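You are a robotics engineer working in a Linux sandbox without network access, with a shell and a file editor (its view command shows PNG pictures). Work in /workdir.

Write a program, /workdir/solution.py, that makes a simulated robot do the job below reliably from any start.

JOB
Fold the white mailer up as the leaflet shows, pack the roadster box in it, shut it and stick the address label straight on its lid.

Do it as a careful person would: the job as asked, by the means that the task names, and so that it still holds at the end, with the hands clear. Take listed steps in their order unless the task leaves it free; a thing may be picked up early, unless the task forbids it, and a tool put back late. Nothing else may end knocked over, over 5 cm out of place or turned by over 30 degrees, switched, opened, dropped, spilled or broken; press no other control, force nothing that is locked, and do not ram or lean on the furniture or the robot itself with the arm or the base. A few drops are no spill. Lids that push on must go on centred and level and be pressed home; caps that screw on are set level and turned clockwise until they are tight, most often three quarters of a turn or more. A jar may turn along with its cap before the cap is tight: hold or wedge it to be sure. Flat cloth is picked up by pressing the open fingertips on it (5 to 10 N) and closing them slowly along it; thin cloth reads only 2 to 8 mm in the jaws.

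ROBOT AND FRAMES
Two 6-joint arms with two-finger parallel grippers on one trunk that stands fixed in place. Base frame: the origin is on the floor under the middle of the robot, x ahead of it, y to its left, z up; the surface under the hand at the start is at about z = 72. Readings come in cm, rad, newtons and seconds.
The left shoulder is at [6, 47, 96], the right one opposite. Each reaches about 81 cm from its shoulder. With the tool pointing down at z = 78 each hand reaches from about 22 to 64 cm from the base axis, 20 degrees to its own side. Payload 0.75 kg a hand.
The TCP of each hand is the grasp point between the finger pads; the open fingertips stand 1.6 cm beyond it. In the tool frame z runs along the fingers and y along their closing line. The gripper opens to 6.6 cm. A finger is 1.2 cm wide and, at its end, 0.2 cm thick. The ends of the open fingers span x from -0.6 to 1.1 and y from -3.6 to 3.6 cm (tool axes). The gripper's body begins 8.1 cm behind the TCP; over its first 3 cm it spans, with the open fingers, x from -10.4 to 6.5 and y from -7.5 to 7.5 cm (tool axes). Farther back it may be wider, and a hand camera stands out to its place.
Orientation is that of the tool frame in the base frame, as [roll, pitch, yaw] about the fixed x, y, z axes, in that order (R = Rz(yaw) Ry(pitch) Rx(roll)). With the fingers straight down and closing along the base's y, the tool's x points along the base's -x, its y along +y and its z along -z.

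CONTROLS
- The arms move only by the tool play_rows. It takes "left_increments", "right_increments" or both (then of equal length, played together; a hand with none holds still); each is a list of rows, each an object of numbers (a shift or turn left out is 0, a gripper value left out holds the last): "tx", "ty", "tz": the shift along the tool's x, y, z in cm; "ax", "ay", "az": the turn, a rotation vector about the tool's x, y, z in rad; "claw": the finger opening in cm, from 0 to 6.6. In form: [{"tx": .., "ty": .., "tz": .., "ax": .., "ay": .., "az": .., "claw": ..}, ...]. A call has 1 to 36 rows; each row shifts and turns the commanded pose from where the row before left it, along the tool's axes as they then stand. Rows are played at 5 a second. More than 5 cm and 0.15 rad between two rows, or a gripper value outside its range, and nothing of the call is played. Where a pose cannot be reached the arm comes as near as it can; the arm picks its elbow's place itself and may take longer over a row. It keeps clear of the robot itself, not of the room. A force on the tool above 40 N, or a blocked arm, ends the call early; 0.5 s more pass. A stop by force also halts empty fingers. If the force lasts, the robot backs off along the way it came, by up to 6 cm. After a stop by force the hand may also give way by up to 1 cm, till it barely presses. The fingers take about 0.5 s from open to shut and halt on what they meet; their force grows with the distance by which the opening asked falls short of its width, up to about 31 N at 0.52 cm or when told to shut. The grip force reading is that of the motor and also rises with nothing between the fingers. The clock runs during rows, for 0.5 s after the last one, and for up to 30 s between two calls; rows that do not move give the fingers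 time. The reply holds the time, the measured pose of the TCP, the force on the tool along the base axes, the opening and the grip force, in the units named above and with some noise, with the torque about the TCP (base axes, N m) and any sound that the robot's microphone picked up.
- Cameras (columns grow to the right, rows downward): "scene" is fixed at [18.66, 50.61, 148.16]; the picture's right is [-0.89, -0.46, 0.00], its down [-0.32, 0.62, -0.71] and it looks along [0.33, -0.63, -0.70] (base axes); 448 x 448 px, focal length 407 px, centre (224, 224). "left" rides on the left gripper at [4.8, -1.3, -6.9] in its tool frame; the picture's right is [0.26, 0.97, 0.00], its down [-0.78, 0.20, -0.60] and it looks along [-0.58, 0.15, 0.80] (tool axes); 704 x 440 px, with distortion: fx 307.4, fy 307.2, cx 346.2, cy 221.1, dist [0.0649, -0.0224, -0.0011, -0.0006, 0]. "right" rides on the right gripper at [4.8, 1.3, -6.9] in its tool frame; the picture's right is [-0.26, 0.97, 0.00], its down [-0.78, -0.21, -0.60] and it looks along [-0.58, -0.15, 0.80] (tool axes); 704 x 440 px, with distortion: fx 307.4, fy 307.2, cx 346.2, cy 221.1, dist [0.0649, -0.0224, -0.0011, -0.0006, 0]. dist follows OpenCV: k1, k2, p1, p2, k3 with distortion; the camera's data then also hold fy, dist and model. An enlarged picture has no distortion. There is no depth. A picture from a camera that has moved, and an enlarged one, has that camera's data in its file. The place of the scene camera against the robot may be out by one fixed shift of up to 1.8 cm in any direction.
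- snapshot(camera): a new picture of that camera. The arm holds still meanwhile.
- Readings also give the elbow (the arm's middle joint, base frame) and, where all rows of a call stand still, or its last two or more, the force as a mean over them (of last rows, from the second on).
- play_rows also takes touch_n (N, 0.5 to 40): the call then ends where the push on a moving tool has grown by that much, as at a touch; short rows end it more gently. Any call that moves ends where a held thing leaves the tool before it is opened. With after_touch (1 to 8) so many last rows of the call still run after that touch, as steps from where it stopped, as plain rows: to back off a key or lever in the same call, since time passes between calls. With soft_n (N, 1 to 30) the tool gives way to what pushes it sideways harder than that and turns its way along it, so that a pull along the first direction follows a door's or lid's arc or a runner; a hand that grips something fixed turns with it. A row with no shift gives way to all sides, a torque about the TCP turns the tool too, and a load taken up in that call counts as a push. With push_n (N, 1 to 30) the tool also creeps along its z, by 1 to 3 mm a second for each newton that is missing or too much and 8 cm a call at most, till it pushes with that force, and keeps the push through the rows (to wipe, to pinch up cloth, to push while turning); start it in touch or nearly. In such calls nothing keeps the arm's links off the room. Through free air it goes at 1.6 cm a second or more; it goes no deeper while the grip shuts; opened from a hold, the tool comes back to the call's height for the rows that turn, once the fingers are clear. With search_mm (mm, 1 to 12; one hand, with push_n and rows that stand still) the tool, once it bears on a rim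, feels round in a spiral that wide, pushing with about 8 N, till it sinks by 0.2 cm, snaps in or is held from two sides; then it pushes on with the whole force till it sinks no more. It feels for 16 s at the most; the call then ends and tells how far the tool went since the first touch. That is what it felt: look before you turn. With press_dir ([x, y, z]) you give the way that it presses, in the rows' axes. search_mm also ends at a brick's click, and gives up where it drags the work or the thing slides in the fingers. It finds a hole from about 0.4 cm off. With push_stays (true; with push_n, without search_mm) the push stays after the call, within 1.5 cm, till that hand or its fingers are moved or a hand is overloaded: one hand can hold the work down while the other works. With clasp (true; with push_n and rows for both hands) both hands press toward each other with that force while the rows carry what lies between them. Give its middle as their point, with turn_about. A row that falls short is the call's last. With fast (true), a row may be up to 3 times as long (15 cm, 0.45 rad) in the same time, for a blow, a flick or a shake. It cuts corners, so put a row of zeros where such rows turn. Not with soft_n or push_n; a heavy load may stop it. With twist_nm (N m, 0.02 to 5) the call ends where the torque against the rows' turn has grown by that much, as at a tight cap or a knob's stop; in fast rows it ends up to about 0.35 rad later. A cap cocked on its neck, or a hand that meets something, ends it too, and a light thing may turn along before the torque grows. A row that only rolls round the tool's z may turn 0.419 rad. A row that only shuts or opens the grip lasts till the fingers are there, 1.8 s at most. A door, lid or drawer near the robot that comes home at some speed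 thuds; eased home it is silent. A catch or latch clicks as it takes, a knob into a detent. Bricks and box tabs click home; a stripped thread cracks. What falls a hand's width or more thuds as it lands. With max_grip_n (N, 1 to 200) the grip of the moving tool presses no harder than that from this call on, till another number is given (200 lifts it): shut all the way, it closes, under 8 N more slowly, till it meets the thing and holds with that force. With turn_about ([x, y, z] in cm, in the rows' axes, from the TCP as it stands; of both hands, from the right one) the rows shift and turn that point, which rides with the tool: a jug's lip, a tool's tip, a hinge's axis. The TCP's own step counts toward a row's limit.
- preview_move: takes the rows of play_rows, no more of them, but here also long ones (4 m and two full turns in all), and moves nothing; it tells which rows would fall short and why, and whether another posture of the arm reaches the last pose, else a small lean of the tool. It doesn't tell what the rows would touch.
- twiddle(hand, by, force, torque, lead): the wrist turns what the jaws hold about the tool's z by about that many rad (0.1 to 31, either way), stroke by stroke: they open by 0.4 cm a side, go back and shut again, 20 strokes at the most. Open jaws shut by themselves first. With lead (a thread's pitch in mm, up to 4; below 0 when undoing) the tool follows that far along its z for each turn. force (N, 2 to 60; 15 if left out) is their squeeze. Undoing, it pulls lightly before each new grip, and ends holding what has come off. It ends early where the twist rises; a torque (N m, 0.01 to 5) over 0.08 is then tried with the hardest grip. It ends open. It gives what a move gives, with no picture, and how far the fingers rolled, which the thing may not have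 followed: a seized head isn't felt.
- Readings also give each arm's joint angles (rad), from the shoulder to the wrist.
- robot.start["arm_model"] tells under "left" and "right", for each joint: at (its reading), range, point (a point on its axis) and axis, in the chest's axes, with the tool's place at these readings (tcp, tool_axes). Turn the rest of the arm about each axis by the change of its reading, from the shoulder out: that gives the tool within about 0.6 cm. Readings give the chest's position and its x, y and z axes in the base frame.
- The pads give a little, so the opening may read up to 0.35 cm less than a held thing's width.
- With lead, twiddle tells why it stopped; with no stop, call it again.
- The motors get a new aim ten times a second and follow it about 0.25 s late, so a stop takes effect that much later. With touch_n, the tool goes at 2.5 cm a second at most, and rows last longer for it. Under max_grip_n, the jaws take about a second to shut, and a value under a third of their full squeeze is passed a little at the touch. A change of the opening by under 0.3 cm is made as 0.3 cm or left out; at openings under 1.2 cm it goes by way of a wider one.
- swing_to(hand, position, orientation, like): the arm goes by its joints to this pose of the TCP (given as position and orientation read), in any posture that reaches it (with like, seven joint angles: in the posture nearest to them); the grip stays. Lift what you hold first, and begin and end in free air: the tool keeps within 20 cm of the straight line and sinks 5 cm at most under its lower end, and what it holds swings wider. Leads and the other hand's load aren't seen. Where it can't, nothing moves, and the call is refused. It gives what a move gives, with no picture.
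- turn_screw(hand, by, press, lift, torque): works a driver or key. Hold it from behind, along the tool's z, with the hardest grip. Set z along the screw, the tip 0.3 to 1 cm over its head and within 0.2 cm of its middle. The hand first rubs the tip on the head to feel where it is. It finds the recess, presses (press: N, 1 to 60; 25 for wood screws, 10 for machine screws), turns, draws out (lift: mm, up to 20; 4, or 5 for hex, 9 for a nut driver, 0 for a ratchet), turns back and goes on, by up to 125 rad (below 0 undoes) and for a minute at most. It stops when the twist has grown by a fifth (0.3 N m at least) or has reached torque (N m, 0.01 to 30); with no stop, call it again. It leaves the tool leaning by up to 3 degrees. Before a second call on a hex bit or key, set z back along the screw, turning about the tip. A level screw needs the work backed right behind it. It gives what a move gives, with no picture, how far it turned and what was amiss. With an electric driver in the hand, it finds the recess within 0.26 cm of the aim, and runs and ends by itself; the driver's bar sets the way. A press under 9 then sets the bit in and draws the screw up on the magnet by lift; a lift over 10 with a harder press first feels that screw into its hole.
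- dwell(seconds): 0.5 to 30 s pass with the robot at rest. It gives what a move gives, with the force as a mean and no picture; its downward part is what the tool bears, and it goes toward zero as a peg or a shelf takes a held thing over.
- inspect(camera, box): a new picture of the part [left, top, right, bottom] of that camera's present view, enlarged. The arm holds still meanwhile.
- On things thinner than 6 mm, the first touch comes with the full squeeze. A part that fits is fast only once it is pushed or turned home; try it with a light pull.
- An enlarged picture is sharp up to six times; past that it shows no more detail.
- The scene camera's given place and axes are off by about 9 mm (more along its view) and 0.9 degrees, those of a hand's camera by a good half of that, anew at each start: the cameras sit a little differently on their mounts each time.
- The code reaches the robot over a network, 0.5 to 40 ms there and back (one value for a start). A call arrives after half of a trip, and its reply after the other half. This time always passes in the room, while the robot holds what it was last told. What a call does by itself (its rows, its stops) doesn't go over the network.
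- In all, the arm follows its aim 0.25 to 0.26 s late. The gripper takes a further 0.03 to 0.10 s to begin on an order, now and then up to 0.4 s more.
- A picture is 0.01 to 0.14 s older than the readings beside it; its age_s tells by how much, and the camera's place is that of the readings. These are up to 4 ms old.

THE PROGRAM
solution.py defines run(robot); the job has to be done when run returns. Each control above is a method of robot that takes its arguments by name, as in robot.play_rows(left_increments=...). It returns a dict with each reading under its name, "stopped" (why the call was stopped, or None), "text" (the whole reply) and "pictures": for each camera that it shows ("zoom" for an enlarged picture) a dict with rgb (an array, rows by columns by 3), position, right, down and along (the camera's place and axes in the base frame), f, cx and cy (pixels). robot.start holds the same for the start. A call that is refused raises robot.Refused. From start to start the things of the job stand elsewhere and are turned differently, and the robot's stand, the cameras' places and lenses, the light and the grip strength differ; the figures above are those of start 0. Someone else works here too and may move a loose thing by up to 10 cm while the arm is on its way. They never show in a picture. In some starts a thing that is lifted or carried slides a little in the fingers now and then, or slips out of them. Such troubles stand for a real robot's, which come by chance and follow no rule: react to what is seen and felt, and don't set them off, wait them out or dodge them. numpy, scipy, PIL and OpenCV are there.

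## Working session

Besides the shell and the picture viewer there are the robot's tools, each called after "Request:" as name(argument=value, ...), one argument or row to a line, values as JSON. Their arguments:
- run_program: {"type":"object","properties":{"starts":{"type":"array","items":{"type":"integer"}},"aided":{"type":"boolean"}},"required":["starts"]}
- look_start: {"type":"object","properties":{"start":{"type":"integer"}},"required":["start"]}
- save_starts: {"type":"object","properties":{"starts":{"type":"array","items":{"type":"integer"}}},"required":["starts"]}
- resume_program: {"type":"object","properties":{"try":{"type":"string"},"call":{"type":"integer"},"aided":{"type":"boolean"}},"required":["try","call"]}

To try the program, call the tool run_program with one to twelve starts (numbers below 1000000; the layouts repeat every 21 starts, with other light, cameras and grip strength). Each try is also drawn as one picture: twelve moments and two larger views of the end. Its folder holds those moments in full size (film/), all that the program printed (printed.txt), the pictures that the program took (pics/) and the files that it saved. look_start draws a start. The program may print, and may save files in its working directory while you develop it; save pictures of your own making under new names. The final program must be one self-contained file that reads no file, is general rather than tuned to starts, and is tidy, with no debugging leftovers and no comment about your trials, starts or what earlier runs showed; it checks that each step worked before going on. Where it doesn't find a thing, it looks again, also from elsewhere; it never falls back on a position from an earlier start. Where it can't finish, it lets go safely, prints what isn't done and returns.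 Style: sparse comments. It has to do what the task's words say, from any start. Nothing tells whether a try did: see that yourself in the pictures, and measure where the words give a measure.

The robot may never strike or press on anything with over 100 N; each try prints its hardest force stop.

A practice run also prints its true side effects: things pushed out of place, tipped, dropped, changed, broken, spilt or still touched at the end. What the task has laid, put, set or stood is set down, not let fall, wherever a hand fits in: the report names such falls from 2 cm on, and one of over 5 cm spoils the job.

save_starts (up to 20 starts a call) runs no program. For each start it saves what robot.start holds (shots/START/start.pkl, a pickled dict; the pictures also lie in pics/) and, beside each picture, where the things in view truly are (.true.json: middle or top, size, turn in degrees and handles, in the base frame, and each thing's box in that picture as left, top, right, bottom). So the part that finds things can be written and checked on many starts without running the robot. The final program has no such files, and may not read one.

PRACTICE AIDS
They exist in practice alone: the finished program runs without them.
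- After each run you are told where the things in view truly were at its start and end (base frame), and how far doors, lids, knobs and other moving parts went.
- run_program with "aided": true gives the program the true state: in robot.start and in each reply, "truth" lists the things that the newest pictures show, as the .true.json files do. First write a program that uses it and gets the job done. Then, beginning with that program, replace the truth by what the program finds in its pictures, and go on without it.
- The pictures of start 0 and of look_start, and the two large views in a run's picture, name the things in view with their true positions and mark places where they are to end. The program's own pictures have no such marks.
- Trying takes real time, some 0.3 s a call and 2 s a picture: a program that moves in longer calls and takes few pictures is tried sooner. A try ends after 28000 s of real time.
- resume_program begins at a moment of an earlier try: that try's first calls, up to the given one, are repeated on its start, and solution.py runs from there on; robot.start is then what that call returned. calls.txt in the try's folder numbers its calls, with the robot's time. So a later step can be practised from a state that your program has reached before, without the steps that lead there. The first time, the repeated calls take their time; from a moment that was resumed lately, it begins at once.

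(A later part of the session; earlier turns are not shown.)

```bash
cd /workdir/src; cat a_kin.py b_rig.py
```

```text
"""Folds a mailer from its flat blank, packs the roadster box in it, shuts it and labels it.

Lengths are in cm, forces in N, joint angles in rad and all other angles in degrees.
"""
import re
from contextlib import suppress
import cv2
import numpy as np
from scipy.ndimage import map_coordinates
from scipy.optimize import least_squares
from scipy.spatial.distance import cdist
from scipy.spatial.transform import Rotation

"#Geometry"
U, V, UP = np.eye(3)
ZERO = np.zeros(3)
TABLE = 72.0
def cos(a): return np.cos(np.radians(a))
def sin(a): return np.sin(np.radians(a))
def rx(a): c, n = cos(a), sin(a); return np.array([[1, 0, 0], [0, c, -n], [0, n, c]])
def ry(a): c, n = cos(a), sin(a); return np.array([[c, 0, n], [0, 1, 0], [-n, 0, c]])
def rz(a): c, n = cos(a), sin(a); return np.array([[c, -n, 0], [n, c, 0], [0, 0, 1]])
def rot(vector): return cv2.Rodrigues(np.array(vector, float))[0]
def rotvec(R): return Rotation.from_matrix(R).as_rotvec()
def norm(v): return np.linalg.norm(v, axis=-1)
def unit(v): return np.array(v, float) / norm(v)[..., None]
def wrap(a, period=2 * np.pi): return (a + period / 2) % period - period / 2
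def slant(by, toward): return np.array([sin(by) * cos(toward), sin(by) * sin(toward), cos(by)])
def grid(*axes): return np.stack(np.meshgrid(*axes, indexing="ij"), -1).reshape(-1, len(axes))
def block(low, high, step=1.5): return grid(*[np.linspace(a, b, int((b - a) / step) + 2) for a, b in zip(low, high)])
def turned(p, R, centre, axis, angle): Q = rot(axis * np.radians(angle)); return Q @ (p - centre) + centre, Q @ R
def tool(back, camera):
    """Tool axes from the way toward the wrist and the side on which the camera rides."""
    z = -unit(back); x = unit(camera - z * np.dot(camera, z))
    return np.column_stack([x, np.cross(z, x), z])
def lean(by, toward):
    """A tool that leans toward an azimuth with its camera underneath."""
    return tool(slant(by, toward), slant(90, toward))
DOWN = tool(UP, -U)

"#The arms"
SIDE = {"left": -1, "right": 1}
OTHER = {"left": "right", "right": "left"}
UPPER, BEND, FORE, HAND = np.hypot(30, 5.955), np.arctan2(5.955, 30), 30.0, 20.0
FLANGE = ry(-90) @ DOWN
TIP = np.array([0.25, 0, 1.6])
OPEN = 6.6
LIMITS = np.array([[-3.05, -1.81, .04, -3.05, -1.83, -3.05], [3.05, 1.22, 3.1, 3.05, 2.19, 3.05]])
STIFFNESS = np.array([170, 330, 300, 35, 100, 35])
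HOUSING = [block([-2.3, -7.5, -10.5], [2.3, 7.5, -8.3]), block([-3.2, -4, -12.7], [3.2, 4, -8.3]), block([3, -3, -11], [6.3, 3, -7.5]), block([-11.2, -2.5, -14.7], [-3, 2.5, -10.7]), block([-3.5, -3.5, -23], [3.5, 3.5, -12.7])]
def finger(side, opening, depth=8.4):
    """Points on one wedge-shaped finger, in tool axes from the middle between the tips."""
    back, x, outer = grid(np.arange(0, depth, .15), [-1, 0, 1], [0, 1]).T
    y = opening / 2 + np.where(outer, np.minimum(.2 + .42 * back, 2.5), .085 * back)
    return np.column_stack([x * np.minimum(.6 + .33 * back, 2.7), side * y, -back])
def hand_parts(p, R, opening): return [part @ R.T + p for part in [finger(-1, opening)[::5], finger(1, opening)[::5], *HOUSING]]
CORNERS = np.vstack([grid(*zip(part[0], part[-1])) for part in HOUSING])
def off_platform(points):
    """How far points are from the robot's own platform."""
    return np.maximum(points[:, 0] - 18.5, points[:, 2] - 84).min()
def shoulder(hand): return np.array([6, -47 * SIDE[hand], 96.0])
def links(hand, q):
    """A point on each joint's axis, the axes, and the tool's axes."""
    side = SIDE[hand]; d = np.degrees(q)
    Z = rz(side * d[0]); A = Z @ ry(d[1] + d[2] - 90); B = A @ rx(side * d[3]); D = B @ ry(d[4])
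    top = shoulder(hand); elbow = top + UPPER * Z @ [np.sin(q[1] + BEND), 0, np.cos(q[1] + BEND)]; wrist = elbow + FORE * A[:, 0]
    axes = np.array([side * Z[:, 2], Z[:, 1], Z[:, 1], side * A[:, 0], B[:, 1], side * D[:, 0]])
    return np.array([top, top, elbow, wrist, wrist, wrist]), axes, D @ rx(side * d[5]) @ FLANGE
def forward(hand, q):
    at, _, R = links(hand, q)
    return at[5] + HAND * R[:, 2], R
def inverse(hand, p, R, near):
    side = SIDE[hand]; wrist = p - HAND * R[:, 2] - shoulder(hand); far = norm(wrist)
    if not 5 < far < UPPER + FORE - .05: return None
    yaw = np.arctan2(wrist[1], wrist[0]); rise = np.arcsin(wrist[2] / far)
    lift = np.pi / 2 - rise - BEND - np.arccos((UPPER ** 2 + far ** 2 - FORE ** 2) / (2 * UPPER * far))
    pitch = np.arccos((FORE ** 2 + far ** 2 - UPPER ** 2) / (2 * FORE * far)) - rise
    W = (rz(np.degrees(yaw)) @ ry(np.degrees(pitch))).T @ R @ FLANGE.T; found = []
    for k in (1, -1):
        q = np.array([side * yaw, lift, pitch + np.pi / 2 - lift, side * np.arctan2(k * W[1, 0], -k * W[2, 0]), k * np.arccos(np.clip(W[0, 0], -1, 1)), side * np.arctan2(k * W[0, 1], k * W[0, 2])])
        q[3::2] = near[3::2] + wrap(q[3::2] - near[3::2]); found.append(q)
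    return min(found, key=lambda q: np.abs(q - near).sum())
def jacobian(hand, q):
    at, axes, R = links(hand, q)
    return np.cross(axes, at[5] + R @ (TIP + HAND * UP) - at).T / 100
def leeway(q): return min((q - LIMITS[0]).min(), (LIMITS[1] - q).min())
def read_pose(reply, hand): return np.array(reply[hand + "_position"], float), Rotation.from_euler("xyz", reply[hand + "_orientation"]).as_matrix()
def camera_axes(picture): return Rotation.from_matrix(np.column_stack([picture[k] for k in ("right", "down", "along")])).as_matrix()
class Trouble(Exception):
    """A step cannot go on as planned."""
class Refusal(Trouble):
    """The robot would not make a move."""
class Arm:
    """One arm's readings, commands and calibration. Its poses are those of the middle between the fingertips."""
    def __init__(s, hand, start):
        s.hand = hand; s.errors = np.zeros(18); s.learnt = np.zeros((2, 6))
        p, R = read_pose(start, hand); picture = start["pictures"][hand]
        s.mount = R.T @ (picture["position"] - p) - TIP, R.T @ camera_axes(picture)
        s.read(start); s.claw = min(s.width, OPEN); s.settle(s.q, s.q, np.zeros(6))
    def read(s, reply):
        s.q = np.delete(np.array(reply[s.hand + "_joint angles"], float), 2); s.width = reply[s.hand + "_grip_width"]; s.force = norm(np.array(reply[s.hand + "_force"], float))
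        s.sharpen(*read_pose(reply, s.hand))
    def sharpen(s, p, R):
        """The tool's pose is read more finely than the joints."""
        q = inverse(s.hand, p, R, s.q)
        if q is not None and np.abs(q - s.q).max() < .02: s.q = q
    def settle(s, wanted, ordered, run):
        s.wanted, s.ordered, s.run = wanted, ordered, run
        s.goal, s.push, s.preload = s.pose(wanted), ZERO, np.zeros(6)
    def lag(s, q, run):
        """How far gravity and friction leave each joint from its command after it has run that way."""
        at, axes, R = links(s.hand, q); weights = ((.75, at[2], 2), (.4, at[3], 3), (.9, at[5] + R @ [-1, 0, 7], 6))
        load = -.0981 * sum(mass * np.cross(axes, p - at)[:, 2] * (np.arange(6) < joints) for mass, p, joints in weights)
        sag = load * [0, .185, .11, .35, .38, .3]; band = np.abs(load) * [0, .1, .045, 0, 0, 0] + [.18, .5, .35, .1, .28, .15]
        return np.where(run > 0, np.radians(sag - band) + s.learnt[0], np.radians(sag + band) + s.learnt[1])
    def learn(s):
        miss = np.clip(s.q - s.ordered - s.lag(s.q, s.run), -.015, .015)
        s.learnt += .3 * miss * [s.run > .012, s.run < -.012]
    def foot(s):
        B = rot(s.errors[9:12]); middle = np.array([35, 0, TABLE])
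        return B, middle - B @ middle + s.errors[6:9]
    def pose(s, q=None):
        p, R = forward(s.hand, (s.q if q is None else q) + s.errors[:6]); B, t = s.foot()
        return B @ (p + R @ TIP) + t, B @ R
    def camera(s, q):
        p, R = s.pose(q)
        return p + R @ (s.mount[0] + s.errors[12:15]), R @ rot(s.errors[15:]) @ s.mount[1]
    def solve(s, p, R, near):
        B, t = s.foot(); q = inverse(s.hand, B.T @ (p - R @ TIP - t), B.T @ R, near + s.errors[:6])
        return None if q is None else q - s.errors[:6]
    def parts(s, q, opening):
        at = links(s.hand, q + s.errors[:6])[0]; cube = block([-3.5] * 3, [3.5] * 3, 8)
        return hand_parts(*s.pose(q), opening) + [np.vstack([cube + p for p in np.linspace(a, b, 8)]) for a, b in (at[1:3], at[2:4])]
    def posture(s, poses):
        """How awkward it is to follow these poses, and the best joint angles to begin with."""
        best = np.inf, None; first = s.solve(*poses[0][:2], np.zeros(6))
        if first is None: return best
        crowding = 5 * max(0, 1.5 - min(off_platform(CORNERS @ R.T + p) for p, R, *_ in poses))
        crowding += max(0, 19 - min(norm((p - (HAND + TIP[2]) * R[:, 2] - shoulder(s.hand))[:2]) for p, R, *_ in poses))
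        for q in (first, wrap(first * [1, 1, 1, 1, -1, 1] + [0, 0, 0, np.pi, 0, np.pi])):
            Q = [q]; bend = q[4]
            for p, R, *_ in poses:
                Q.append(s.solve(p, R, Q[-1]))
                if Q[-1] is None: return best
            Q = np.array(Q[1:]); twist = np.abs(Q).max(0); jump = np.abs(np.diff(Q[:, 3], prepend=Q[0, 3])).max()
            cost = crowding + 1.2 * twist[3] + .3 * twist[5] + 1.5 * (bend < 0) + 100 * max(0, .15 - leeway(Q)) + 3 * max(0, jump - .6) + 12 * max(0, .6 - Q[:, 2].min())
            if cost < best[0]: best = cost, Q[0]
        return best
class Rig:
    """Moves both arms. A waypoint is (place, axes, opening, force); what is left out stays, except the force."""
    def __init__(s, robot):
        s.robot = robot; s.height = 0; s.heard = ""
        s.arm = {hand: Arm(hand, robot.start) for hand in SIDE}
    def call(s, name, **arguments):
        try: reply = getattr(s.robot, name)(**arguments)
        except s.robot.Refused as refusal: raise Refusal(str(refusal)) from None
        for arm in s.arm.values():
            arm.read(reply)
            if reply["stopped"]: arm.ordered = arm.q
        s.heard += reply["text"]
        return reply
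    def dwell(s, seconds): s.call("dwell", seconds=seconds)
    def spread(s, paths, speed):
        """Cuts the legs of the paths into steps of equal time; also tells to which leg each step belongs."""
        now = {hand: (*s.arm[hand].goal, s.arm[hand].claw, s.arm[hand].push) for hand in paths}
        steps = {hand: [] for hand in paths}; legs = []
        for leg in range(max(map(len, paths.values()))):
            then = {}; count = 1
            for hand, path in paths.items():
                given = [*path[min(leg, len(path) - 1)], None, None, None]
                then[hand] = [old if new is None else new for old, new in zip([*now[hand][:3], ZERO], given)]
                (p0, R0, _, f0), (p1, R1, _, f1) = now[hand], then[hand]
                need = max(5 * norm(p1 - p0) / speed, np.degrees(norm(rotvec(R0.T @ R1))) / min(5.5, .8 * speed), norm(f1 - f0) / max(4, speed))
                count = max(count, int(np.ceil(need - 1e-6)))
            for hand in paths:
                (p0, R0, w0, f0), (p1, R1, w1, f1) = now[hand], then[hand]; turn = rotvec(R0.T @ R1)
                steps[hand] += [(p0 + (p1 - p0) * k, R0 @ rot(turn * k), w0 + (w1 - w0) * k, f0 + (f1 - f0) * k) for k in np.arange(1, count + 1) / count]
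            now = then; legs += [leg] * count
        return steps, legs
    def lead(s, arm, steps):
        """The commands that make a soft arm follow these steps with their forces, and its state after them."""
        q, run, preload = arm.wanted, arm.run, arm.preload; ahead = arm.ordered - q - preload
        orders = [(*forward(arm.hand, arm.ordered), arm.claw)]
        for p, R, claw, force in steps:
            new = arm.solve(p, R, q)
            if new is None or leeway(new) < 0: raise Trouble(f"the {arm.hand} hand cannot reach {p.round()}")
            load = jacobian(arm.hand, new + arm.errors[:6]).T @ force / STIFFNESS
            step = new - q + (load - preload) * (np.abs(load) > np.abs(preload)); q, preload = new, load
            run = np.where(step * run < -1e-12, step, run + step)
            ahead = ahead + np.clip(-arm.lag(q, run) - ahead, -.03, .03) * np.clip(np.abs(run) / .003, 0, 1)
            orders.append((*forward(arm.hand, q + ahead + preload), claw))
        return orders, dict(wanted=q, ordered=q + ahead + preload, run=run, goal=(p, R), claw=claw, push=force, preload=preload)
    def move(s, paths, speed=5., wait=0, free=False, carry=False, **options):
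        steps, legs = s.spread(paths, speed); legs += legs[-1:] * wait
        plans = {hand: s.lead(s.arm[hand], steps[hand] + steps[hand][-1:] * wait) for hand in paths}
        rows = {hand: [] for hand in paths}; leg_of_row = []; short = []
        for i, leg in enumerate(legs):
            changes = {}
            for hand, (orders, _) in plans.items():
                (p0, R0, _), (p1, R1, claw) = orders[i:i + 2]; changes[hand] = R0.T @ (p1 - p0), rotvec(R0.T @ R1), np.clip(claw, 0, OPEN)
            count = 1 + int(max(max(norm(shift) / 4.8, norm(turn) / .14) for shift, turn, _ in changes.values())); leg_of_row += [leg] * count
            for hand, (shift, turn, claw) in changes.items():
                rows[hand] += [row(*rot(-turn * k / count) @ shift / count, *turn / count, claw) for k in range(count)]
        for first in range(0, len(leg_of_row), 36):
            reply = s.call("play_rows", **{hand + "_increments": rows[hand][first:first + 36] for hand in rows}, **options); why = reply["stopped"]
            if why and not carry and "left the tool" in why:
                at = re.search(r"row (\d+)", why); leg = leg_of_row[min(first + (int(at[1]) - 1 if at else 0), len(leg_of_row) - 1)]
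                s.take_up(paths)
                return s.move({hand: path[min(leg, len(path) - 1):] for hand, path in paths.items()}, speed, wait, free, **options)
            short += map(float, re.findall(r"short by ([\d.]+) cm", reply["text"]))
            if why or max(short, default=0) > 1.5: raise Trouble(why or "a pose was out of reach")
        for hand, (_, state) in plans.items():
            arm = s.arm[hand]; vars(arm).update(state)
            if norm(arm.pose()[0] - arm.goal[0]) > (1.5 if free else 3.5): raise Trouble(f"the {hand} hand did not get there")
            if free and not short: arm.learn()
        if short: s.take_up(paths)
    def take_up(s, moving):
        """A stop resets both arms' commands, so a hand that was holding has to press again."""
        for hand, arm in s.arm.items():
            goal, push = arm.goal, arm.push; s.sync(hand)
            if hand not in moving and push.any(): s.move({hand: [(*goal, None, push)]})
    def touch(s, hand, way, most, force=3., speed=1.5):
        """Moves straight on till the tool meets something, and tells whether it did."""
        arm = s.arm[hand]; R = forward(hand, arm.ordered)[1]; count = int(np.ceil(5 * most / speed))
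        why = s.call("play_rows", **{hand + "_increments": [row(*R.T @ way * most / count)] * count}, touch_n=force)["stopped"]
        if why and "as was asked" not in why: raise Trouble(why)
        s.sync(hand)
        return bool(why)
    def jaws(s, hand, claw, rows=1, **options):
        s.arm[hand].claw = claw
        if s.call("play_rows", **{hand + "_increments": [dict(claw=claw)] * rows}, **options)["stopped"]: s.take_up([hand])
    def swing(s, hand, q, splits=2):
        arm = s.arm[hand]; run = q - arm.q; ordered = q - arm.lag(q, run); p, R = forward(hand, ordered)
        try: reply = s.call("swing_to", hand=hand, position=p.tolist(), orientation=Rotation.from_matrix(R).as_euler("xyz").tolist(), like=np.insert(ordered, 2, 0).tolist())
        except Refusal:
            if not splits: raise
            s.swing(hand, (q + arm.q) / 2, splits - 1)
            return s.swing(hand, q, splits - 1)
        if "left the tool" in (reply["stopped"] or ""): return s.swing(hand, q, splits)
        if reply["stopped"]: raise Trouble(reply["stopped"])
        arm.settle(q, ordered, run)
    def sync(s, hand):
        """Makes the pose that the hand has got to the one it is to keep."""
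        arm = s.arm[hand]
        try: s.swing(hand, arm.q, 0)
        except Refusal: arm.settle(arm.q, arm.ordered, np.zeros(6))
    def aloft(s, hand, q):
        """The posture above this one in which the wrist can turn without sweeping anything."""
        arm = s.arm[hand]; p, R = arm.pose(q); wrist = p - (HAND + TIP[2]) * R[:, 2] - shoulder(hand)
        rise = max(0, max(10, s.height + 2) - wrist[2]); flat = wrist * [1, 1, 0]
        shift = rise * UP - flat * max(0, 1 - np.sqrt(57 ** 2 - (wrist[2] + rise) ** 2) / norm(flat)) * (rise > 0)
        for k in np.linspace(0, 1, 9)[1:]:
            new = arm.solve(p + k * shift, R, q)
            if new is not None: q = np.clip(new, LIMITS[0] + .05, LIMITS[1] - .05)
        return q
    def travel(s, hand, q, claw=None):
        """Up, over by the joints, and down."""
        arm = s.arm[hand]; here = s.aloft(hand, arm.q); there = s.aloft(hand, q)
        def straight(q):
            try: s.swing(hand, q, 0)
            except Refusal: s.move({hand: [arm.pose(q)]}, 15)
        if norm(arm.pose(here)[0] - arm.pose()[0]) > 2: straight(here)
        lower = norm(arm.pose(there)[0] - arm.pose(q)[0]) > 2; s.swing(hand, there if lower else q)
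        if claw is not None and abs(claw - arm.claw) > .05: s.jaws(hand, claw, max_grip_n=200)
        if lower: straight(q)
    def goto(s, hand, path, speed=10, then=()):
        """Travels to the first waypoint, in a posture that also suits those after it, and follows the path."""
        arm = s.arm[hand]; cost, q = arm.posture([*path, *then])
        if q is None or leeway(q) < 0 or cost > 60: raise Trouble(f"the {hand} hand cannot reach {path[-1][0].round()}")
        s.travel(hand, q, path[0][2]); arm.goal = path[0][:2]
        if path[1:]: s.move({hand: path[1:]}, speed, free=True)
    def home(s, *hands):
        for hand in hands: s.goto(hand, [(np.array([26, -38 * SIDE[hand], 95.]), DOWN, None)])
    def leave(s, hand, back=6, up=0):
        p, R = s.arm[hand].goal; p = p - R[:, 2] * back
        s.move({hand: [(p,), (p + up * UP,)]}, 15)
    def bear(s, hand, force):
        """Presses down, less where the joints' friction brings the reading near the force limit."""
        arm = s.arm[hand]; s.sync(hand); s.move({hand: [(*arm.goal, None, -force * UP)]}, 4)
        if arm.force > 29: s.move({hand: [(*arm.goal, None, -max(12, force + 29 - arm.force) * UP)]}, 4)
    def let_go(s, hand, back, up=0, opening=4):
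        s.move({hand: [s.arm[hand].pose()]}, 8); s.jaws(hand, opening, max_grip_n=200); s.leave(hand, back, up)
    def room(s, hand, q):
        """How far the open hand is from the other arm, the robot's platform and the things on the table."""
        other = s.arm[OTHER[hand]]; own = np.vstack(hand_parts(*s.arm[hand].pose(q), OPEN))[::5]
        leaflet = np.maximum(58 - own[:, 0], own[:, 2] - 100).min()
        return min(cdist(own, np.vstack(other.parts(other.q, other.claw))[::3]).min() - 3, off_platform(own), leaflet, own[:, 2].min() - TABLE - max(8, s.height))
    def watch(s, hand, target, toward, by, far=30, roll=None):
        """Takes a picture of a place, from as near to the asked direction as the arm can get."""
        arm = s.arm[hand]; sight = arm.mount[1] @ [0, -sin(14), cos(14)]; options = []
        for swerve, tip, turn, more in grid([0, -25, 25], [0, -12, 12], np.arange(0, 360, 30), [0, 5]):
            back = slant(by + tip, toward + swerve); R = tool(back, slant(90, turn)) @ tool(-sight, U).T
            cost, q = arm.posture([(target + (far + more) * back - R @ arm.mount[0], R)])
            if q is None or leeway(q) < .1: continue
            cost += np.abs(q - arm.q)[3:].sum() / 2 if roll is None else 6 * abs(q[5] - roll)
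            options.append((cost + abs(swerve) * sin(by) / 5 + abs(tip) / 5 + more / 2, q))
        for _, q in sorted(options, key=lambda option: option[0]):
            if s.room(hand, q) > 1.5:
                s.travel(hand, q, OPEN)
                return s.picture(hand)
        if far > 40: raise Trouble(f"the {hand} hand finds no place to look from")
        return s.watch(hand, target, toward, .7 * by, far + 4, roll)
    def picture(s, hand):
        arm = s.arm[hand]; picture = s.robot.snapshot(camera=hand)["pictures"][hand]; R = camera_axes(picture) @ arm.mount[1].T
        arm.sharpen(picture["position"] - R @ (arm.mount[0] + TIP), R)
        return View(s, hand, picture)
def row(*values): return dict(zip(("tx", "ty", "tz", "ax", "ay", "az", "claw"), map(float, values)))
```

```bash
cd /workdir/src; grep -n -A200 '^== pack' ../runs/154_start37/log.txt | cut -c1-200 | head -60; echo; grep -A200 '^== pack' ../runs/154_start27/log.txt | cut -c1-200 | head -50; echo;  grep -A200 '^== pack' ../runs/154_start31/log.txt | cut -c1-200 | head -40
```

```text
53:== pack @447 sim 687 real 1104 cpu 64
54-  fit 454 r2.4 0.42 x=36.7+0.12 y=-0.4-0.12 yaw=-89+0.1 LT=86+10 RT=81-7 | lid=-16 flap=1
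55-  box 457 true 57.1 20.3 z1.7 -91 +0.5 +0.0 -1
56-  box 460 true 57.1 20.3 z1.7 -91 +0.3 -0.2 -1
57-  [463] take_box: x=36.7 y=-0.4 yaw=-89 LI=93
58-  fit 473 r2.4 -0.05 x=39.5+0.15 y=-15.9+17.04 yaw=-89-1.7 lid=-15+40 flap=-0+4 LT=86+10 RT=81-6 | lid=24 flap=4
59-  fit 473 r12 0.44 x=39.5+0.01 y=-15.9+0.07 yaw=-89+0.2 LT=86+10 RT=81-6 | lid=-15 flap=0
60-TROUBLE 477 goto < hold_side < strayed < pack Trouble('the left hand did not get there')
61-     l tip [7.84 0.21 3.83] err [-0.65  0.21  1.63] w 3.02
62-     r tip [ 21.81 -14.07  22.63] err [-0.07 -0.14 -0.37] w 6.61
63-  [478] trouble: x=39.5 y=-15.9 lid=-15
64-  fit 500 r2.4 0.46 x=39.5-0.02 y=-15.9-0.08 yaw=-89+0.3 LT=86+10 RT=81-5 | lid=-16 flap=1
65-TROUBLE 505 goto < hold_side < strayed < pack Trouble('the left hand did not get there')
66-     l tip [7.61 0.   3.79] err [-0.88  0.    1.59] w 3.05
67-     r tip [ 21.81 -13.98  22.69] err [ 0.1  -0.05 -0.31] w 6.61
68-  [506] trouble: x=39.7 y=-16.3 yaw=-88
69-  fit 528 r2.4 0.46 x=39.8-0.07 y=-16.4-0.00 yaw=-88-0.2 LT=86+10 RT=81-5 | lid=-16 flap=1
70-TROUBLE 532 lead < goto < hold_side < strayed < pack Trouble('the left hand cannot reach [39. -8. 74.]')
71-     l tip [ 8.39 -4.08  8.04] err [-0.1  -0.06  0.11] w 3.0
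72-     r tip [ 21.09 -14.56  22.74] err [-0.05 -0.17 -0.26] w 6.61
73-  [533] trouble: 
74-  fit 555 r2.4 0.47 x=39.8-0.05 y=-16.4-0.04 yaw=-88-0.2 LBE=89-3 LT=86+9 RT=81-5 | lid=-16 flap=0
75-TROUBLE 559 lead < goto < hold_side < strayed < pack Trouble('the left hand cannot reach [39. -8. 74.]')
76-     l tip [ 8.41 -4.09  7.95] err [-0.08 -0.08  0.02] w 3.0
77-     r tip [ 21.13 -14.46  22.71] err [ 0.03 -0.07 -0.29] w 6.61
78-  [560] trouble: 
79-  fit 582 r2.4 0.47 x=39.8-0.05 y=-16.4-0.07 yaw=-88-0.2 LBE=89-4 LT=86+9 RT=81-4 | lid=-16 flap=1
80-TROUBLE 586 lead < goto < hold_side < strayed < pack Trouble('the left hand cannot reach [39. -8. 75.]')
81-     l tip [ 8.16 -4.08  8.34] err [-0.33 -0.06  0.4 ] w 3.0
82-     r tip [ 21.02 -14.54  22.77] err [-0.06 -0.15 -0.23] w 6.61
83-  [587] trouble: 
84-STOPPED  SystemError('gave up')
85-     l tip [ 54.92 -12.01  22.83] err [ 0.04 -0.01 -0.17] w 4.51
86-     r tip [ 21.09 -14.38  23.01] err [0.   0.01 0.01] w 6.61
87-  [601] stop: 

== pack @522 sim 789 real 1256 cpu 68
  fit 529 r2.4 0.42 x=36.4+0.06 y=0.2-0.06 yaw=-89-1.0 LT=85+11 RT=80-6 RI=99-3 | lid=-18 flap=1
  box 532 true 57.0 19.9 z1.7 90 +0.4 -0.2 -1
  box 535 true 57.0 19.9 z1.7 90 +0.4 -0.3 -1
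  [538] take_box: x=36.4 y=0.2 yaw=-89 lid=-16 LI=94
  fit 549 r2.4 0.41 x=36.4+0.09 y=0.2-0.04 yaw=-89-1.0 LT=85+11 RT=80-4 | lid=-21 flap=2
  box 552 true 35.8 0.3 z2.0 91 -0.3 -0.0 -1
== left_wing @552 sim 828 real 1307 cpu 74
  fit 556 r2.4 0.44 x=36.4+0.06 y=0.2-0.05 yaw=-89-0.9 LT=85+11 RT=80-4 | lid=-20 flap=2 LW=0
  [566] pinch right: lid=-21 flap=13
  fit 575 r2.4 0.37 x=36.3+0.10 y=-0.3+0.02 yaw=-89-1.1 LT=85+13 RT=80-4 | lid=4 flap=3
  [577] hold_flap right 30: x=36.2 y=-0.6 B=91 lid=9 flap=2
  [592] fold_wing left: x=36.6 yaw=-86 lid=17 flap=-6 LW=19
  fit 606 r2.4 0.39 x=36.2+0.04 y=-1.0+0.02 yaw=-89-0.5 LT=85+12 RT=80-3 | lid=3 flap=0 LW=18
  [616] pinch right: x=36.3 y=-1.0 yaw=-89 lid=2 flap=4
  fit 625 r2.4 0.35 x=36.2+0.03 y=-1.1-0.08 yaw=-88-1.1 LT=85+13 RT=80-3 | lid=6 flap=0
  [627] hold_flap right 30: y=-1.2 yaw=-88 lid=10 flap=1
  [642] fold_wing left: x=37.5 yaw=-85 B=90 lid=23 flap=-11
  fit 656 r2.4 0.38 x=36.6+0.02 y=-1.9-0.11 yaw=-91-0.6 LT=85+12 RT=80-4 | lid=3 flap=1 LW=19
  [666] pinch right: x=36.6 y=-2.0 yaw=-91 lid=2 flap=3
  fit 675 r2.4 0.35 x=36.6+0.07 y=-2.1-0.10 yaw=-91-0.3 LFE=89-3 LT=85+11 RT=80-4 | lid=7 flap=-0
  [677] hold_flap right 30: y=-2.3 yaw=-90 lid=10 flap=0
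  [692] fold_wing left: x=37.8 yaw=-87 lid=22 flap=-10
  fit 706 r2.4 0.38 x=36.9-0.03 y=-2.9-0.12 yaw=-93-0.6 LFE=89-3 LT=85+12 RT=80-3 | lid=2 flap=0 LW=20
  [716] pinch right: x=36.9 y=-2.9 yaw=-93 lid=2 flap=3
  fit 725 r2.4 0.35 x=36.9-0.01 y=-3.1-0.12 yaw=-93-0.2 LFE=89-3 LT=85+10 RO=90+3 RT=80-3 | lid=7 flap=0
  [727] hold_flap right 30: y=-3.2 yaw=-92 lid=11 flap=0
  [742] fold_wing left: x=37.9 y=-3.4 yaw=-89 lid=22 flap=-10
  fit 756 r2.4 0.38 x=37.0+0.01 y=-3.8-0.14 yaw=-95-0.2 LFE=89-4 LT=85+11 | lid=2 flap=0 LW=19
  [766] pinch right: x=37.1 y=-3.8 yaw=-94 lid=2 flap=4
  fit 775 r2.4 0.34 x=37.1-0.03 y=-4.0-0.14 yaw=-94-0.8 LFE=89-4 LBE=89-3 LT=85+10 RT=80-3 | lid=7 flap=-1
  [777] hold_flap right 30: y=-4.1 lid=10 flap=0
  [792] fold_wing left: x=37.8 y=1.7 yaw=-83 B=91 lid=30 flap=-14 LW=16 LT=86 LI=93 RW=-0
  fit 807 r2.4 -0.12 x=48.4-14.12 y=11.5-20.73 yaw=-119+26.2 lid=6+68 flap=-0+9 LFE=89-4 LT=86+9 RT=81-4 | lid=74 flap=9 LW=21
  fit 807 r12 0.02 x=48.4-25.70 y=11.5-4.21 yaw=-119+11.8 lid=6-3 LFE=89-4 LBE=89-3 LW=20+70 LT=86+9 RT=81-4 | lid=3 flap=0 LW=90
  fit 814 r2.4 -0.16 x=48.4-13.29 y=11.5-11.11 yaw=-119+28.1 lid=6+56 flap=-0+77 LFE=89-4 LBE=89-3 LW=20-5 LT=86+9 RT=81-4 | lid=63 flap=77 LW=15
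  fit 814 r12 0.17 x=48.4-23.27 y=11.5-1.80 yaw=-119+28.3 lid=6-4 flap=-0+67 LFE=89-4 LBE=89-3 LW=20-26 LT=86+9 RT=81-4 | lid=2 flap=67 LW=-6
TROUBLE 814 look < see_lid < left_wing Trouble('the mailer is not seen as it should be')
     l tip [ 5.13  0.13 25.41] err [ 0.03  0.09 -0.01] w 6.6
     r tip [34.49 -8.2  22.76] err [ 0.04 -0.02 -0.24] w 3.04
  [815] trouble: x=48.4 y=11.5 yaw=-119 B=90 lid=6 flap=-0 LW=20
STOPPED  SystemError('gave up')
     l tip [ 41.39 -14.51  22.9 ] err [ 0.11  0.06 -0.1 ] w 6.6
     r tip [34.28 -8.1  23.12] err [-0.17  0.08  0.12] w 4.54
  [827] stop: 

== pack @606 sim 861 real 1286 cpu 70
  fit 613 r2.4 0.40 x=36.5+0.23 y=0.2-0.02 yaw=-88-1.3 LT=82+13 LI=97-4 RT=80+16 RI=99-5 | lid=-19 flap=1
  box 616 true 56.2 20.3 z1.7 -88 +0.9 -0.2 -1
  box 619 true 56.2 20.3 z1.7 -88 +0.5 -0.4 -1
  [622] take_box: x=36.5 y=0.2 yaw=-88 lid=-18 LI=97
  fit 633 r2.4 0.39 x=36.4+0.27 y=0.3-0.09 yaw=-88-1.4 LT=82+13 LI=97-4 RT=80+16 RI=99-5 | lid=-22 flap=0
  box 636 true 35.7 0.7 z2.0 -88 +0.1 -0.1 -2
== left_wing @636 sim 900 real 1332 cpu 76
  fit 642 r2.4 0.38 x=36.4+0.11 y=0.3-0.09 yaw=-88-1.5 LT=82+13 LI=97-4 RT=80+16 RI=99-5 | lid=-22 flap=2 LW=1
  [652] pinch right: x=36.9 yaw=-87 lid=-23 flap=27
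  fit 661 r2.4 0.33 x=36.4+0.12 y=-0.4+0.02 yaw=-88-1.3 LBE=89-3 LT=82+15 RT=80+16 RI=99-5 | lid=4 flap=3
  [663] hold_flap right 30: x=36.3 y=-0.8 yaw=-88 lid=8 flap=3
  [678] fold_wing left: y=-1.0 lid=10 flap=2 LW=90
  fit 692 r2.4 0.32 x=36.2+0.13 y=-1.1-0.15 yaw=-88-0.9 flap=9-4 LBE=89-3 LW=90+3 LT=82+15 RT=80+16 RI=99-5 | lid=2 flap=5 LW=93
== right_wing @692 sim 961 real 1426 cpu 83
  fit 698 r2.4 0.32 x=36.2+0.12 y=-1.1-0.15 yaw=-88-0.9 flap=9-4 LBE=89-4 LW=90+3 LT=82+15 RT=80+16 RI=99-5 | lid=2 flap=5 RW=1
  [705] pinch left: x=36.0 lid=2 flap=-1
  fit 715 r2.4 0.37 x=36.0+0.03 y=-1.1+0.02 yaw=-88-0.9 LBE=89-3 LT=82+15 RT=80+17 RI=99-4 | lid=-1 flap=0
  [717] hold_flap left 6: y=-0.6 lid=9 flap=1
  [732] fold_wing right: x=35.8 yaw=-87 RW=92
     736 bend_flap l [3.9 5.6 14.9] e[-0.1 -0.1 -0. ] w0.2 x=36.0 lid=-12 flap=98 
     737 bend_flap l [4.1 4.5 16. ] e[0.1 -0.2 -0.2] w0.2 y=-0.3 lid=-5 flap=58 
  fit 746 r2.4 0.33 x=36.0-0.00 y=-0.3-0.11 yaw=-87-0.5 LBE=89-4 LW=90+4 LT=82+13 RW=92-4 RT=80+17 RI=99-4 | lid=-6 flap=50 RW=88
== shut @746 sim 1030 real 1542 cpu 91
  fit 750 r2.4 0.33 x=36.0+0.02 y=-0.3-0.06 yaw=-87-0.6 F=90-3 LBE=89-4 LW=90+4 LT=82+13 RW=92-4 RT=80+17 RI=99-4 | lid=-6 flap=50
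     762 tuck l [-1.9 5.8 17.6] e[0.1 -0. -0.7] w4.4 | r [4.4 5.7 2.8] e[-0.1 0. 0. ] w0.0 x=35.6 yaw=-88 lid=-2 flap=54 
     763 tuck l [-2.1 3.5 17.1] e[-0.1 0.1 -0. ] w4.1 | r [4.4 5.7 2.9] e[-0.1 0. 0.1] w0.0 lid=8 flap=53 
     764 tuck l [-1.9 0.5 15. ] e[0.1 0.2 0.5] w4.1 | r [4.4 5.7 2.9] e[-0.1 0. 0.1] w0.0 lid=22 flap=63 
     765 tuck l [-1.9 -1. 12.6] e[0.1 0.2 0.6] w3.8 | r [4.4 5.6 2.9] e[-0.1 -0.1 0.1] w0.0 x=36.0 yaw=-87 lid=34 flap=84 
     766 tuck l [-1.8 -2.1 9.6] e[0.2 -0.5 -0.5] w3.5 | r [4.4 5.5 2.9] e[-0.1 -0.1 0.1] w0.0 yaw=-88 lid=50 flap=106 
     767 tuck l [-1.6 -2.3 7.9] e[0.4 -0.4 -0.6] w3.5 | r [4.5 5.5 3. ] e[-0. -0.2 0.2] w0.0 y=-0.1 yaw=-89 lid=60 flap=116 
     768 tuck l [-1.7 -2.1 6.8] e[0.3 0.2 -0.4] w3.6 | r [4.5 5.5 3. ] e[-0. -0.2 0.2] w0.0 lid=65 flap=124 
     769 tuck l [-1.7 -2.3 5.9] e[0.3 0. -0.1] w4.0 | r [4.6 5.4 2.7] e[0.1 -0.2 -0.1] w0.0 lid=72 flap=119 
     770 tuck l [-1.7 -2.4 5.1] e[0.3 -0. -0. ] w4.3 | r [4.6 5.4 2.6] e[0.1 -0.2 -0.2] w0.0 lid=79 flap=114 
  fit 782 r2.4 0.41 x=33.7+0.22 y=0.4+0.02 yaw=-87-0.2 flap=96-23 LBE=90-4 LW=90+4 LT=82+13 LI=97-3 RW=91-3 RT=80+17 RI=99-4 | lid=83 flap=72
  fit 792 r2.4 0.39 x=33.4+0.12 y=0.8+0.09 yaw=-87-0.8 F=89-4 flap=88+5 LBE=90-4 LW=90+4 LT=82+13 LI=97-3 RW=91-3 RT=80+17 RI=99-4 | lid=90 flap=93
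== to_desk @792 sim 1099 real 1638 cpu 100
  fit 796 r2.4 0.35 x=33.4+0.19 y=0.8+0.12 yaw=-87-0.7 flap=88+5 LFE=89-3 LBE=90-5 LW=90+4 LT=82+13 RW=91-3 RT=80+17 RI=99-4 | 
  [812] drag 6: x=40.6 y=-0.6 yaw=-87 lid=92 flap=88
  fit 818 r2.4 0.37 x=40.6+0.11 y=-0.6-0.04 yaw=-87-1.1 flap=88+5 LFE=89-4 LBE=90-5 LW=90+4 LT=82+13 LI=97-3 RW=91-3 RT=80+17 RI=99-4 | 
```

```bash
cd /workdir/src; cat c_card.py; cat z_dev.py | cut -c1-260 | head -120; cat mk.sh
```

```text
"#The mailer, in its own axes: u along its length, v toward the lid, and up"
CARD = .28
def symmetric(half): return half + [(-u, v) for u, v in half[::-1]]
def cut_blank():
    """Each panel's parent, a point on its crease, the crease's direction and the outline."""
    panels = {"base": (None, ZERO, U, symmetric([(8.83, -5.26), (8.83, 5.26)])),
              "front": ("base", -5.26 * V, -U, symmetric([(0, -8.92), (.54, -9.06), (.93, -9.46), (1.08, -10), (8.5, -10), (8.5, -5.26)])[:-1]),
              "back": ("base", 5.26 * V, U, symmetric([(8.5, 5.26), (8.5, 10.07)])),
              "lid": ("back", 10.07 * V, U, symmetric([(7.71, 10.07), (7.71, 20.22)])),
              "flap": ("lid", 20.22 * V, U, symmetric([(7.18, 20.22), (7.18, 22.3), (6.9, 23.32), (6.1, 24.05), (5.1, 24.3)]))}
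    for hand, side in SIDE.items():
        for name, parent, outline in (
                ("front ear", "front", [(8.5, -9.8), (10.8, -9.62), (13.17, -8.17), (13.17, -5.87), (12.75, -5.5), (8.5, -5.5)]),
                ("back ear", "back", [(8.5, 5.5), (12.75, 5.5), (13.17, 5.87), (13.17, 8.17), (10.8, 9.6), (8.5, 9.78)]),
                ("wing", "lid", [(7.71, 10.26), (8.55, 10.48), (9.28, 11.02), (9.93, 11.82), (11.48, 14.6), (11.48, 18.13), (7.71, 19.47)]),
                ("outer", "base", [(8.83, -5.3), (13.63, -5.3), (13.63, 5.3), (8.83, 5.3)]),
                ("top", hand + " outer", [(13.63, -4.9), (14.31, -4.9), (14.31, 4.9), (13.63, 4.9)]),
                ("inner", hand + " top", [(14.31, -4.9), (18.68, -4.6), (18.68, 4.6), (14.31, 4.9)])):
            panels[f"{hand} {name}"] = parent, side * outline[0][0] * U, -side * V, [(side * u, v) for u, v in outline[::side]]
    return panels
PANELS = cut_blank()
CREASES = list(PANELS)[1:]
def placed(folds):
    """Each panel's turn and shift from the flat blank."""
    out = {"base": (np.eye(3), ZERO)}
    for name in CREASES:
        parent, at, axis, _ = PANELS[name]; R, t = out[parent]; hinge = at + UP * CARD / 2; Q = rot(axis * np.radians(folds.get(name, 0)))
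        out[name] = R @ Q, R @ (hinge - Q @ hinge) + t
    return out
def spot(folds, name, u, v, z=0):
    R, t = placed(folds)[name]
    return R @ [u, v, z] + t
def within(name, points):
    outline = np.array(PANELS[name][3]); along = np.roll(outline, -1, 0) - outline
    if name == "front": return (np.abs(points[:, :2] - [0, -7.63]) < [8.5, 2.37]).all(1)
    return (along[:, 0] * (points[:, 1:2] - outline[:, 1]) >= along[:, 1] * (points[:, :1] - outline[:, 0])).all(1)
def tip_at(p, R, opening, side):
    """Where the middle between the tips has to be for the finger on that side to have its tip at p."""
    return np.array(p, float) - R[:, 1] * np.sign(R[:, 1] @ side) * opening / 2
def against(folds, name, u, v, R, opening=0, side=None, depth=4):
    """Where the tool has to be for a finger to bear on a panel's outer face with its tip over (u, v)."""
    Q, t = placed(folds)[name]; middle = ZERO if side is None else tip_at(ZERO, R, opening, side)
    fingers = np.vstack([finger(k, opening, depth) for k in ((-1, 1) if side is None else [np.sign(R[:, 1] @ side)])])
    points = (fingers @ R.T + middle) @ Q + [u, v, 0]
    return Q @ [u, v, -max(points[within(name, points), 2], default=0)] + t + middle
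class Frame:
    """Turns waypoints from a thing's axes into the robot's; for the left hand they are mirrored."""
    def __init__(s, pose, hand):
        s.R = rz(pose["yaw"]) @ np.diag([SIDE[hand], 1, 1]); s.t = np.array([pose["x"], pose["y"], TABLE]); s.flip = np.diag([1, SIDE[hand], 1])
    def __call__(s, p, R=None, claw=None, force=ZERO): return s.R @ p + s.t, None if R is None else s.R @ R @ s.flip, claw, s.R @ force
    def local(s, p): return s.R.T @ (p - s.t)

import pickle, time as _time, traceback, sys
np.set_printoptions(precision=2, suppress=True, linewidth=200)
_log = open("log.txt", "w", buffering=1)
def log(*a): print(*a, file=_log)
LEVEL = ("x", "y", "yaw")
TRUE = {"front": "front wall", "back": "back wall", "lid": "lid", "flap": "tuck flap"}
for _h in SIDE: TRUE |= {f"{_h} {a}": f"{_h} {b}" for a, b in (("front ear", "front ear"), ("back ear", "back ear"), ("wing", "lid wing"), ("outer", "outer wall"), ("top", "wall top"), ("inner", "inner wall"))}
def short(n): return n if n in ("x", "y", "yaw", "lid", "flap") else "".join(w[0] for w in n.split()).upper()
class Count:
    def __init__(s, robot): s.r = robot; s.n = 0; s.start = robot.start; s.Refused = robot.Refused; s.T = {}; s.fresh = set(); s.t = 0; s.note(robot.start)
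    def note(s, r):
        new = {t["name"]: t for t in r.get("truth", [])}; s.T.update(new); s.fresh = set(new); s.t = r.get("t", s.t)
    def __getattr__(s, k):
        def call(**kw):
            try: r = getattr(s.r, k)(**kw)
            except s.Refused as e: log("  ! refused", k, str(e)[:150]); raise
            s.n += 1; s.note(r)
            t = [l for l in r["text"].split("\n") if l and "stops so far" not in l and "joints allow" not in l and not re.match(r"(t|(left_|right_|chest|truth|scene|zoom|left|right)[a-z_ ]*):", l)]
            if t and k not in ("inspect", "snapshot") and "as was asked" not in t[0]: log("  !", s.n, " ".join(t).replace("; the commanded pose is now the measured one", "")[:170])
            return r
        return call
class D: job = robot = None; views = []; offset = ZERO, 0.; stage = ""; notes = []; last = {}
def true_state(raw=False):
    T = D.robot.T
    if "white mailer" not in T: return {}
    m = T["white mailer"]; out = dict(x=m["centre"][0], y=m["centre"][1], yaw=m["yaw"])
    if not raw: out = mine(out)
    return out | {k: T["white mailer " + v]["now"] for k, v in TRUE.items() if "white mailer " + v in T}
def mine(pose):
    t, a = D.offset; x, y, _ = rz(a) @ [pose["x"], pose["y"], 0] + t
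    return dict(x=x, y=y, yaw=pose["yaw"] + a)
def arms(): return {h: pickle.loads(pickle.dumps(a)) for h, a in D.job.arm.items()}
def plain(a): return dict(vars(a))
_picture = Rig.picture
def picture(s, hand):
    v = _picture(s, hand); v.index = D.robot.n
    D.views.append(dict(n=D.robot.n, stage=D.stage, hand=hand, arms={h: pickle.loads(pickle.dumps(plain(a))) for h, a in s.arm.items()}, lens={k: x for k, x in v.lens.items() if k != "rgb"},
                        png=cv2.imencode(".png", v.lens["rgb"])[1], T=dict(D.robot.T), fresh=set(D.robot.fresh), state=dict(D.job.state), true=true_state(), offset=D.offset))
    return v
Rig.picture = picture
_calibrate = calibrate
def calibrate(arms, layouts):
    t0 = _time.process_time(); left = _calibrate(arms, layouts); T = true_state(True); S = layouts[-1][0]
    if T: D.offset = np.array([S["x"] - T["x"], S["y"] - T["y"], 0]), 0.
    log("  calibrate", left.round(1), "off", D.offset[0][:2], "yaw", round(S["yaw"] - T.get("yaw", 0), 1), f"{_time.process_time() - t0:.1f}s")
    return left
_sight = Job.sight
def sight(s, hand, *where):
    ok = _sight(s, hand, *where)
    if not ok: log("  no sighting", hand, where, D.robot.n)
    return ok
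Job.sight = sight
def diff(S, T): return " ".join(f"{short(k)}={T[k]:.{1 if k in 'xy' else 0}f}{S[k] - T[k]:+.{2 if k in 'xy' else 1 if k == 'yaw' else 0}f}" for k in T if k in LEVEL or abs(S[k] - T[k]) > 3)
_fit_mailer = fit_mailer
def fit_mailer(state, views, unsure, others, reach):
    t0 = _time.process_time(); out, share = _fit_mailer(state, views, unsure, others, reach); t0 = _time.process_time() - t0
    T = true_state(); D.notes.append(dict(views=[v.index for v in views], state=dict(state), doubts=unsure, others=others, reach=reach, out=dict(out), share=share, true=T, stage=D.stage))
    log(f"  fit {views[-1].index} r{reach} {share:.2f}", diff(out, T) if T else "", "|", " ".join(f"{short(k)}={x:.{1 if k in LEVEL else 0}f}" for k, x in out.items() if k in unsure or k in LEVEL and not T))
    return out, share
_withdraw = Job.withdraw
def withdraw(s):
    e = sys.exc_info()
    if e[1]:
        log("TROUBLE", D.robot.n, " < ".join(f.name for f in traceback.extract_tb(e[2])[:0:-1] if f.name not in ("g", "move", "<lambda>", "both", "call")), repr(e[1])[:150]); [at(h) for h in SIDE]; shot("trouble")
        if not RETRY: raise SystemError("no retry")
    _withdraw(s)
Job.withdraw = withdraw
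_find_box = find_box
def find_box(view, *a):
    out = _find_box(view, *a); b = D.robot.T.get("roadster box")
    if b: T = mine(dict(x=b["centre"][0], y=b["centre"][1], yaw=b["yaw"])); log(f"  box {view.index} true {T['x']:.1f} {T['y']:.1f} z{b['centre'][2] - 72:.1f} {T['yaw']:.0f}", out and f"{out['x'] - T['x']:+.1f} {out['y'] - T['y']:+.1f} {wrap(out['yaw'] - T['ya
    return out
def watched(cls, name):
    f = getattr(cls, name)
    def g(s, *a, **k):
        if name in ("roll", "sweep", "fold_wing", "pry_ear", "take_box"): mark("_".join([name] + [str(x) for x in a[:1] if isinstance(x, (str, int))]))
        out = f(s, *a, **k); shot(" ".join([name] + [str(x) for x in a[:2] if isinstance(x, (str, int))])); return out
    g.__name__ = name; setattr(cls, name, g)
for _n in "drag pry_ear lever_wall pinch hold_back hold_side fold_ear sweep roll take_box overfold hold_flap fold_wing".split(): watched(Job, _n)
def shot(tag, w=70):
    if not SHOTS: return
    sc = D.scene; d = np.array([D.job.state["x"], D.job.state["y"], 76]) - sc["position"]; c = np.clip(np.array([d @ sc["right"], d @ sc["down"]]) / (d @ sc["along"]) * sc["f"] + 224, w, 448 - w)
    im = np.ascontiguousarray(D.robot.inspect(camera="scene", box=[int(c[0] - w), int(c[1] - w), int(c[0] + w), int(c[1] + w)])["pictures"]["zoom"]["rgb"]).copy()
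    cv2.putText(im, f"{D.robot.n} {tag}", (5, 20), 0, .7, (255, 255, 0), 2); cv2.imwrite(f"d{D.robot.n:04d}.png", im[..., ::-1])
    log(f"  [{D.robot.n}] {tag}:", changes())
def at(hand, tag=""):
    m = D.job.frame(hand); a = D.job.arm[hand]; p = m.local(a.pose()[0]); log("   ", tag, hand[0], "tip", p, "err", p - m.local(a.goal[0]), "w", a.width)
_move = Rig.move
def move(s, paths, *a, **k):
    try: _move(s, paths, *a, **k)
    finally:
        if TRACE:
            f = sys._getframe(1)
            while f.f_code.co_name in ("move", "both", "goto", "g"): f = f.f_back
            out = []
            for h in paths:
                m = D.job.frame(h); arm = s.arm[h]; p = m.local(arm.pose()[0]); out.append(f"{h[0]} {p.round(1)} e{(p - m.local(arm.goal[0])).round(1)} w{arm.width:.1f}")
            if any(x in f.f_code.co_name for x in TRACE.split(",")) or TRACE == "1": log(f"     {D.robot.n} {f.f_code.co_name}", re.sub(r"\[ +", "[", re.sub(" +", " ", " | ".join(out))), changes(), foot(list(paths)[0]) if f.f_code.co_name == "lock" else "")
Rig.move = move
def foot(h):
    T = true_state(); a = [T.get(f"{h} {k}", 0) for k in ("outer", "top", "inner")]; return f"<{a[0]:.1f} {a[1]:.1f} {8.83 + 4.8 * cos(a[0]) + .68 * cos(a[0] + a[1]) + 4.6 * cos(sum(a)):.2f} c{D.job.arm[h].claw:.2f} w{D.job.arm[h].width:.2f}>"
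def changes():
    T = true_state(); out = " ".join(f"{short(k)}={x:.{1 if k in 'xy' else 0}f}" for k, x in T.items() if abs(x - D.last.get(k, 0)) > (.15 if k in "xy" else .9))
    D.last = {k: x if abs(x - D.last.get(k, 0)) > (.15 if k in "xy" else .9) else D.last.get(k, 0) for k, x in T.items()}; return out
def freeze(job):
    layouts = [(pose, [(x[0].hand, *x[1:]) for x in sightings]) for pose, sightings in job.layouts]
    return pickle.dumps(dict(job={k: x for k, x in vars(job).items() if k not in ("rig", "arm", "layouts")}, layouts=layouts, rig={k: x for k, x in vars(job.rig).items() if k not in ("robot", "arm", "heard")},
                             arms={h: plain(a) for h, a in job.arm.items()}, n=D.robot.n, T=D.robot.T, offset=D.offset, scene=D.scene))
def thaw(job, blob):
    m = pickle.loads(blob); vars(job).update(m["job"]); vars(job.rig).update(m["rig"])
    for h, a in job.arm.items(): vars(a).update(m["arms"][h])
    job.layouts = [(pose, [(job.arm[x[0]], *x[1:]) for x in sightings]) for pose, sightings in m["layouts"]]
    D.robot.n, D.robot.T, D.offset, D.scene = m["n"], m["T"], m["offset"], m["scene"]
def mark(key):
    if key not in D.marks: D.marks[key] = dict(key=key, n=D.robot.n, blob=freeze(D.job), lenses=D.lenses); pickle.dump(D.marks, open("marks.pkl", "wb"))
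def label_truth():
    T = D.robot.T
    if "address label" not in T or "white mailer" not in T: return ""
    L = T["address label"]; S = true_state(True); p = Frame(S, "right").local(np.array(L["centre"], float))
#!/bin/bash
# usage: [FROM=run:key] [UNTIL=key] [SHOTS=1] [RETRY=1] mk.sh [extra files]
cd /workdir/src; cat [a-f]_*.py z_dev.py "$@" > ../solution.py
python3 - <<'P'
import os,glob,pickle,base64
f=os.environ.get("FROM"); e=os.environ.get
if f:
    n,name=f.split(":"); n,_,k=n.partition("_"); d=glob.glob(f"/workdir/runs/{int(n):03d}_start{k or '*'}")[0]; m=pickle.load(open(d+"/marks.pkl","rb"))[name]
    t=f"RESUME = pickle.loads(__import__('base64').b64decode({base64.b64encode(pickle.dumps(m))!r}))\n"; print("try",os.path.basename(d),"call",m["n"])
else: t="RESUME = None\n"
open("/workdir/solution.py","a").write(t+f"UNTIL = {e('UNTIL')!r}; SHOTS = {int(e('SHOTS',1))}; RETRY = {int(e("RETRY",1))}; CHEAT = {int(e('CHEAT',0))}; TRACE = {e('TRACE','')!r}; DO = {e('DO','')!r}\n")
P
python3 -m py_compile ../solution.py
```

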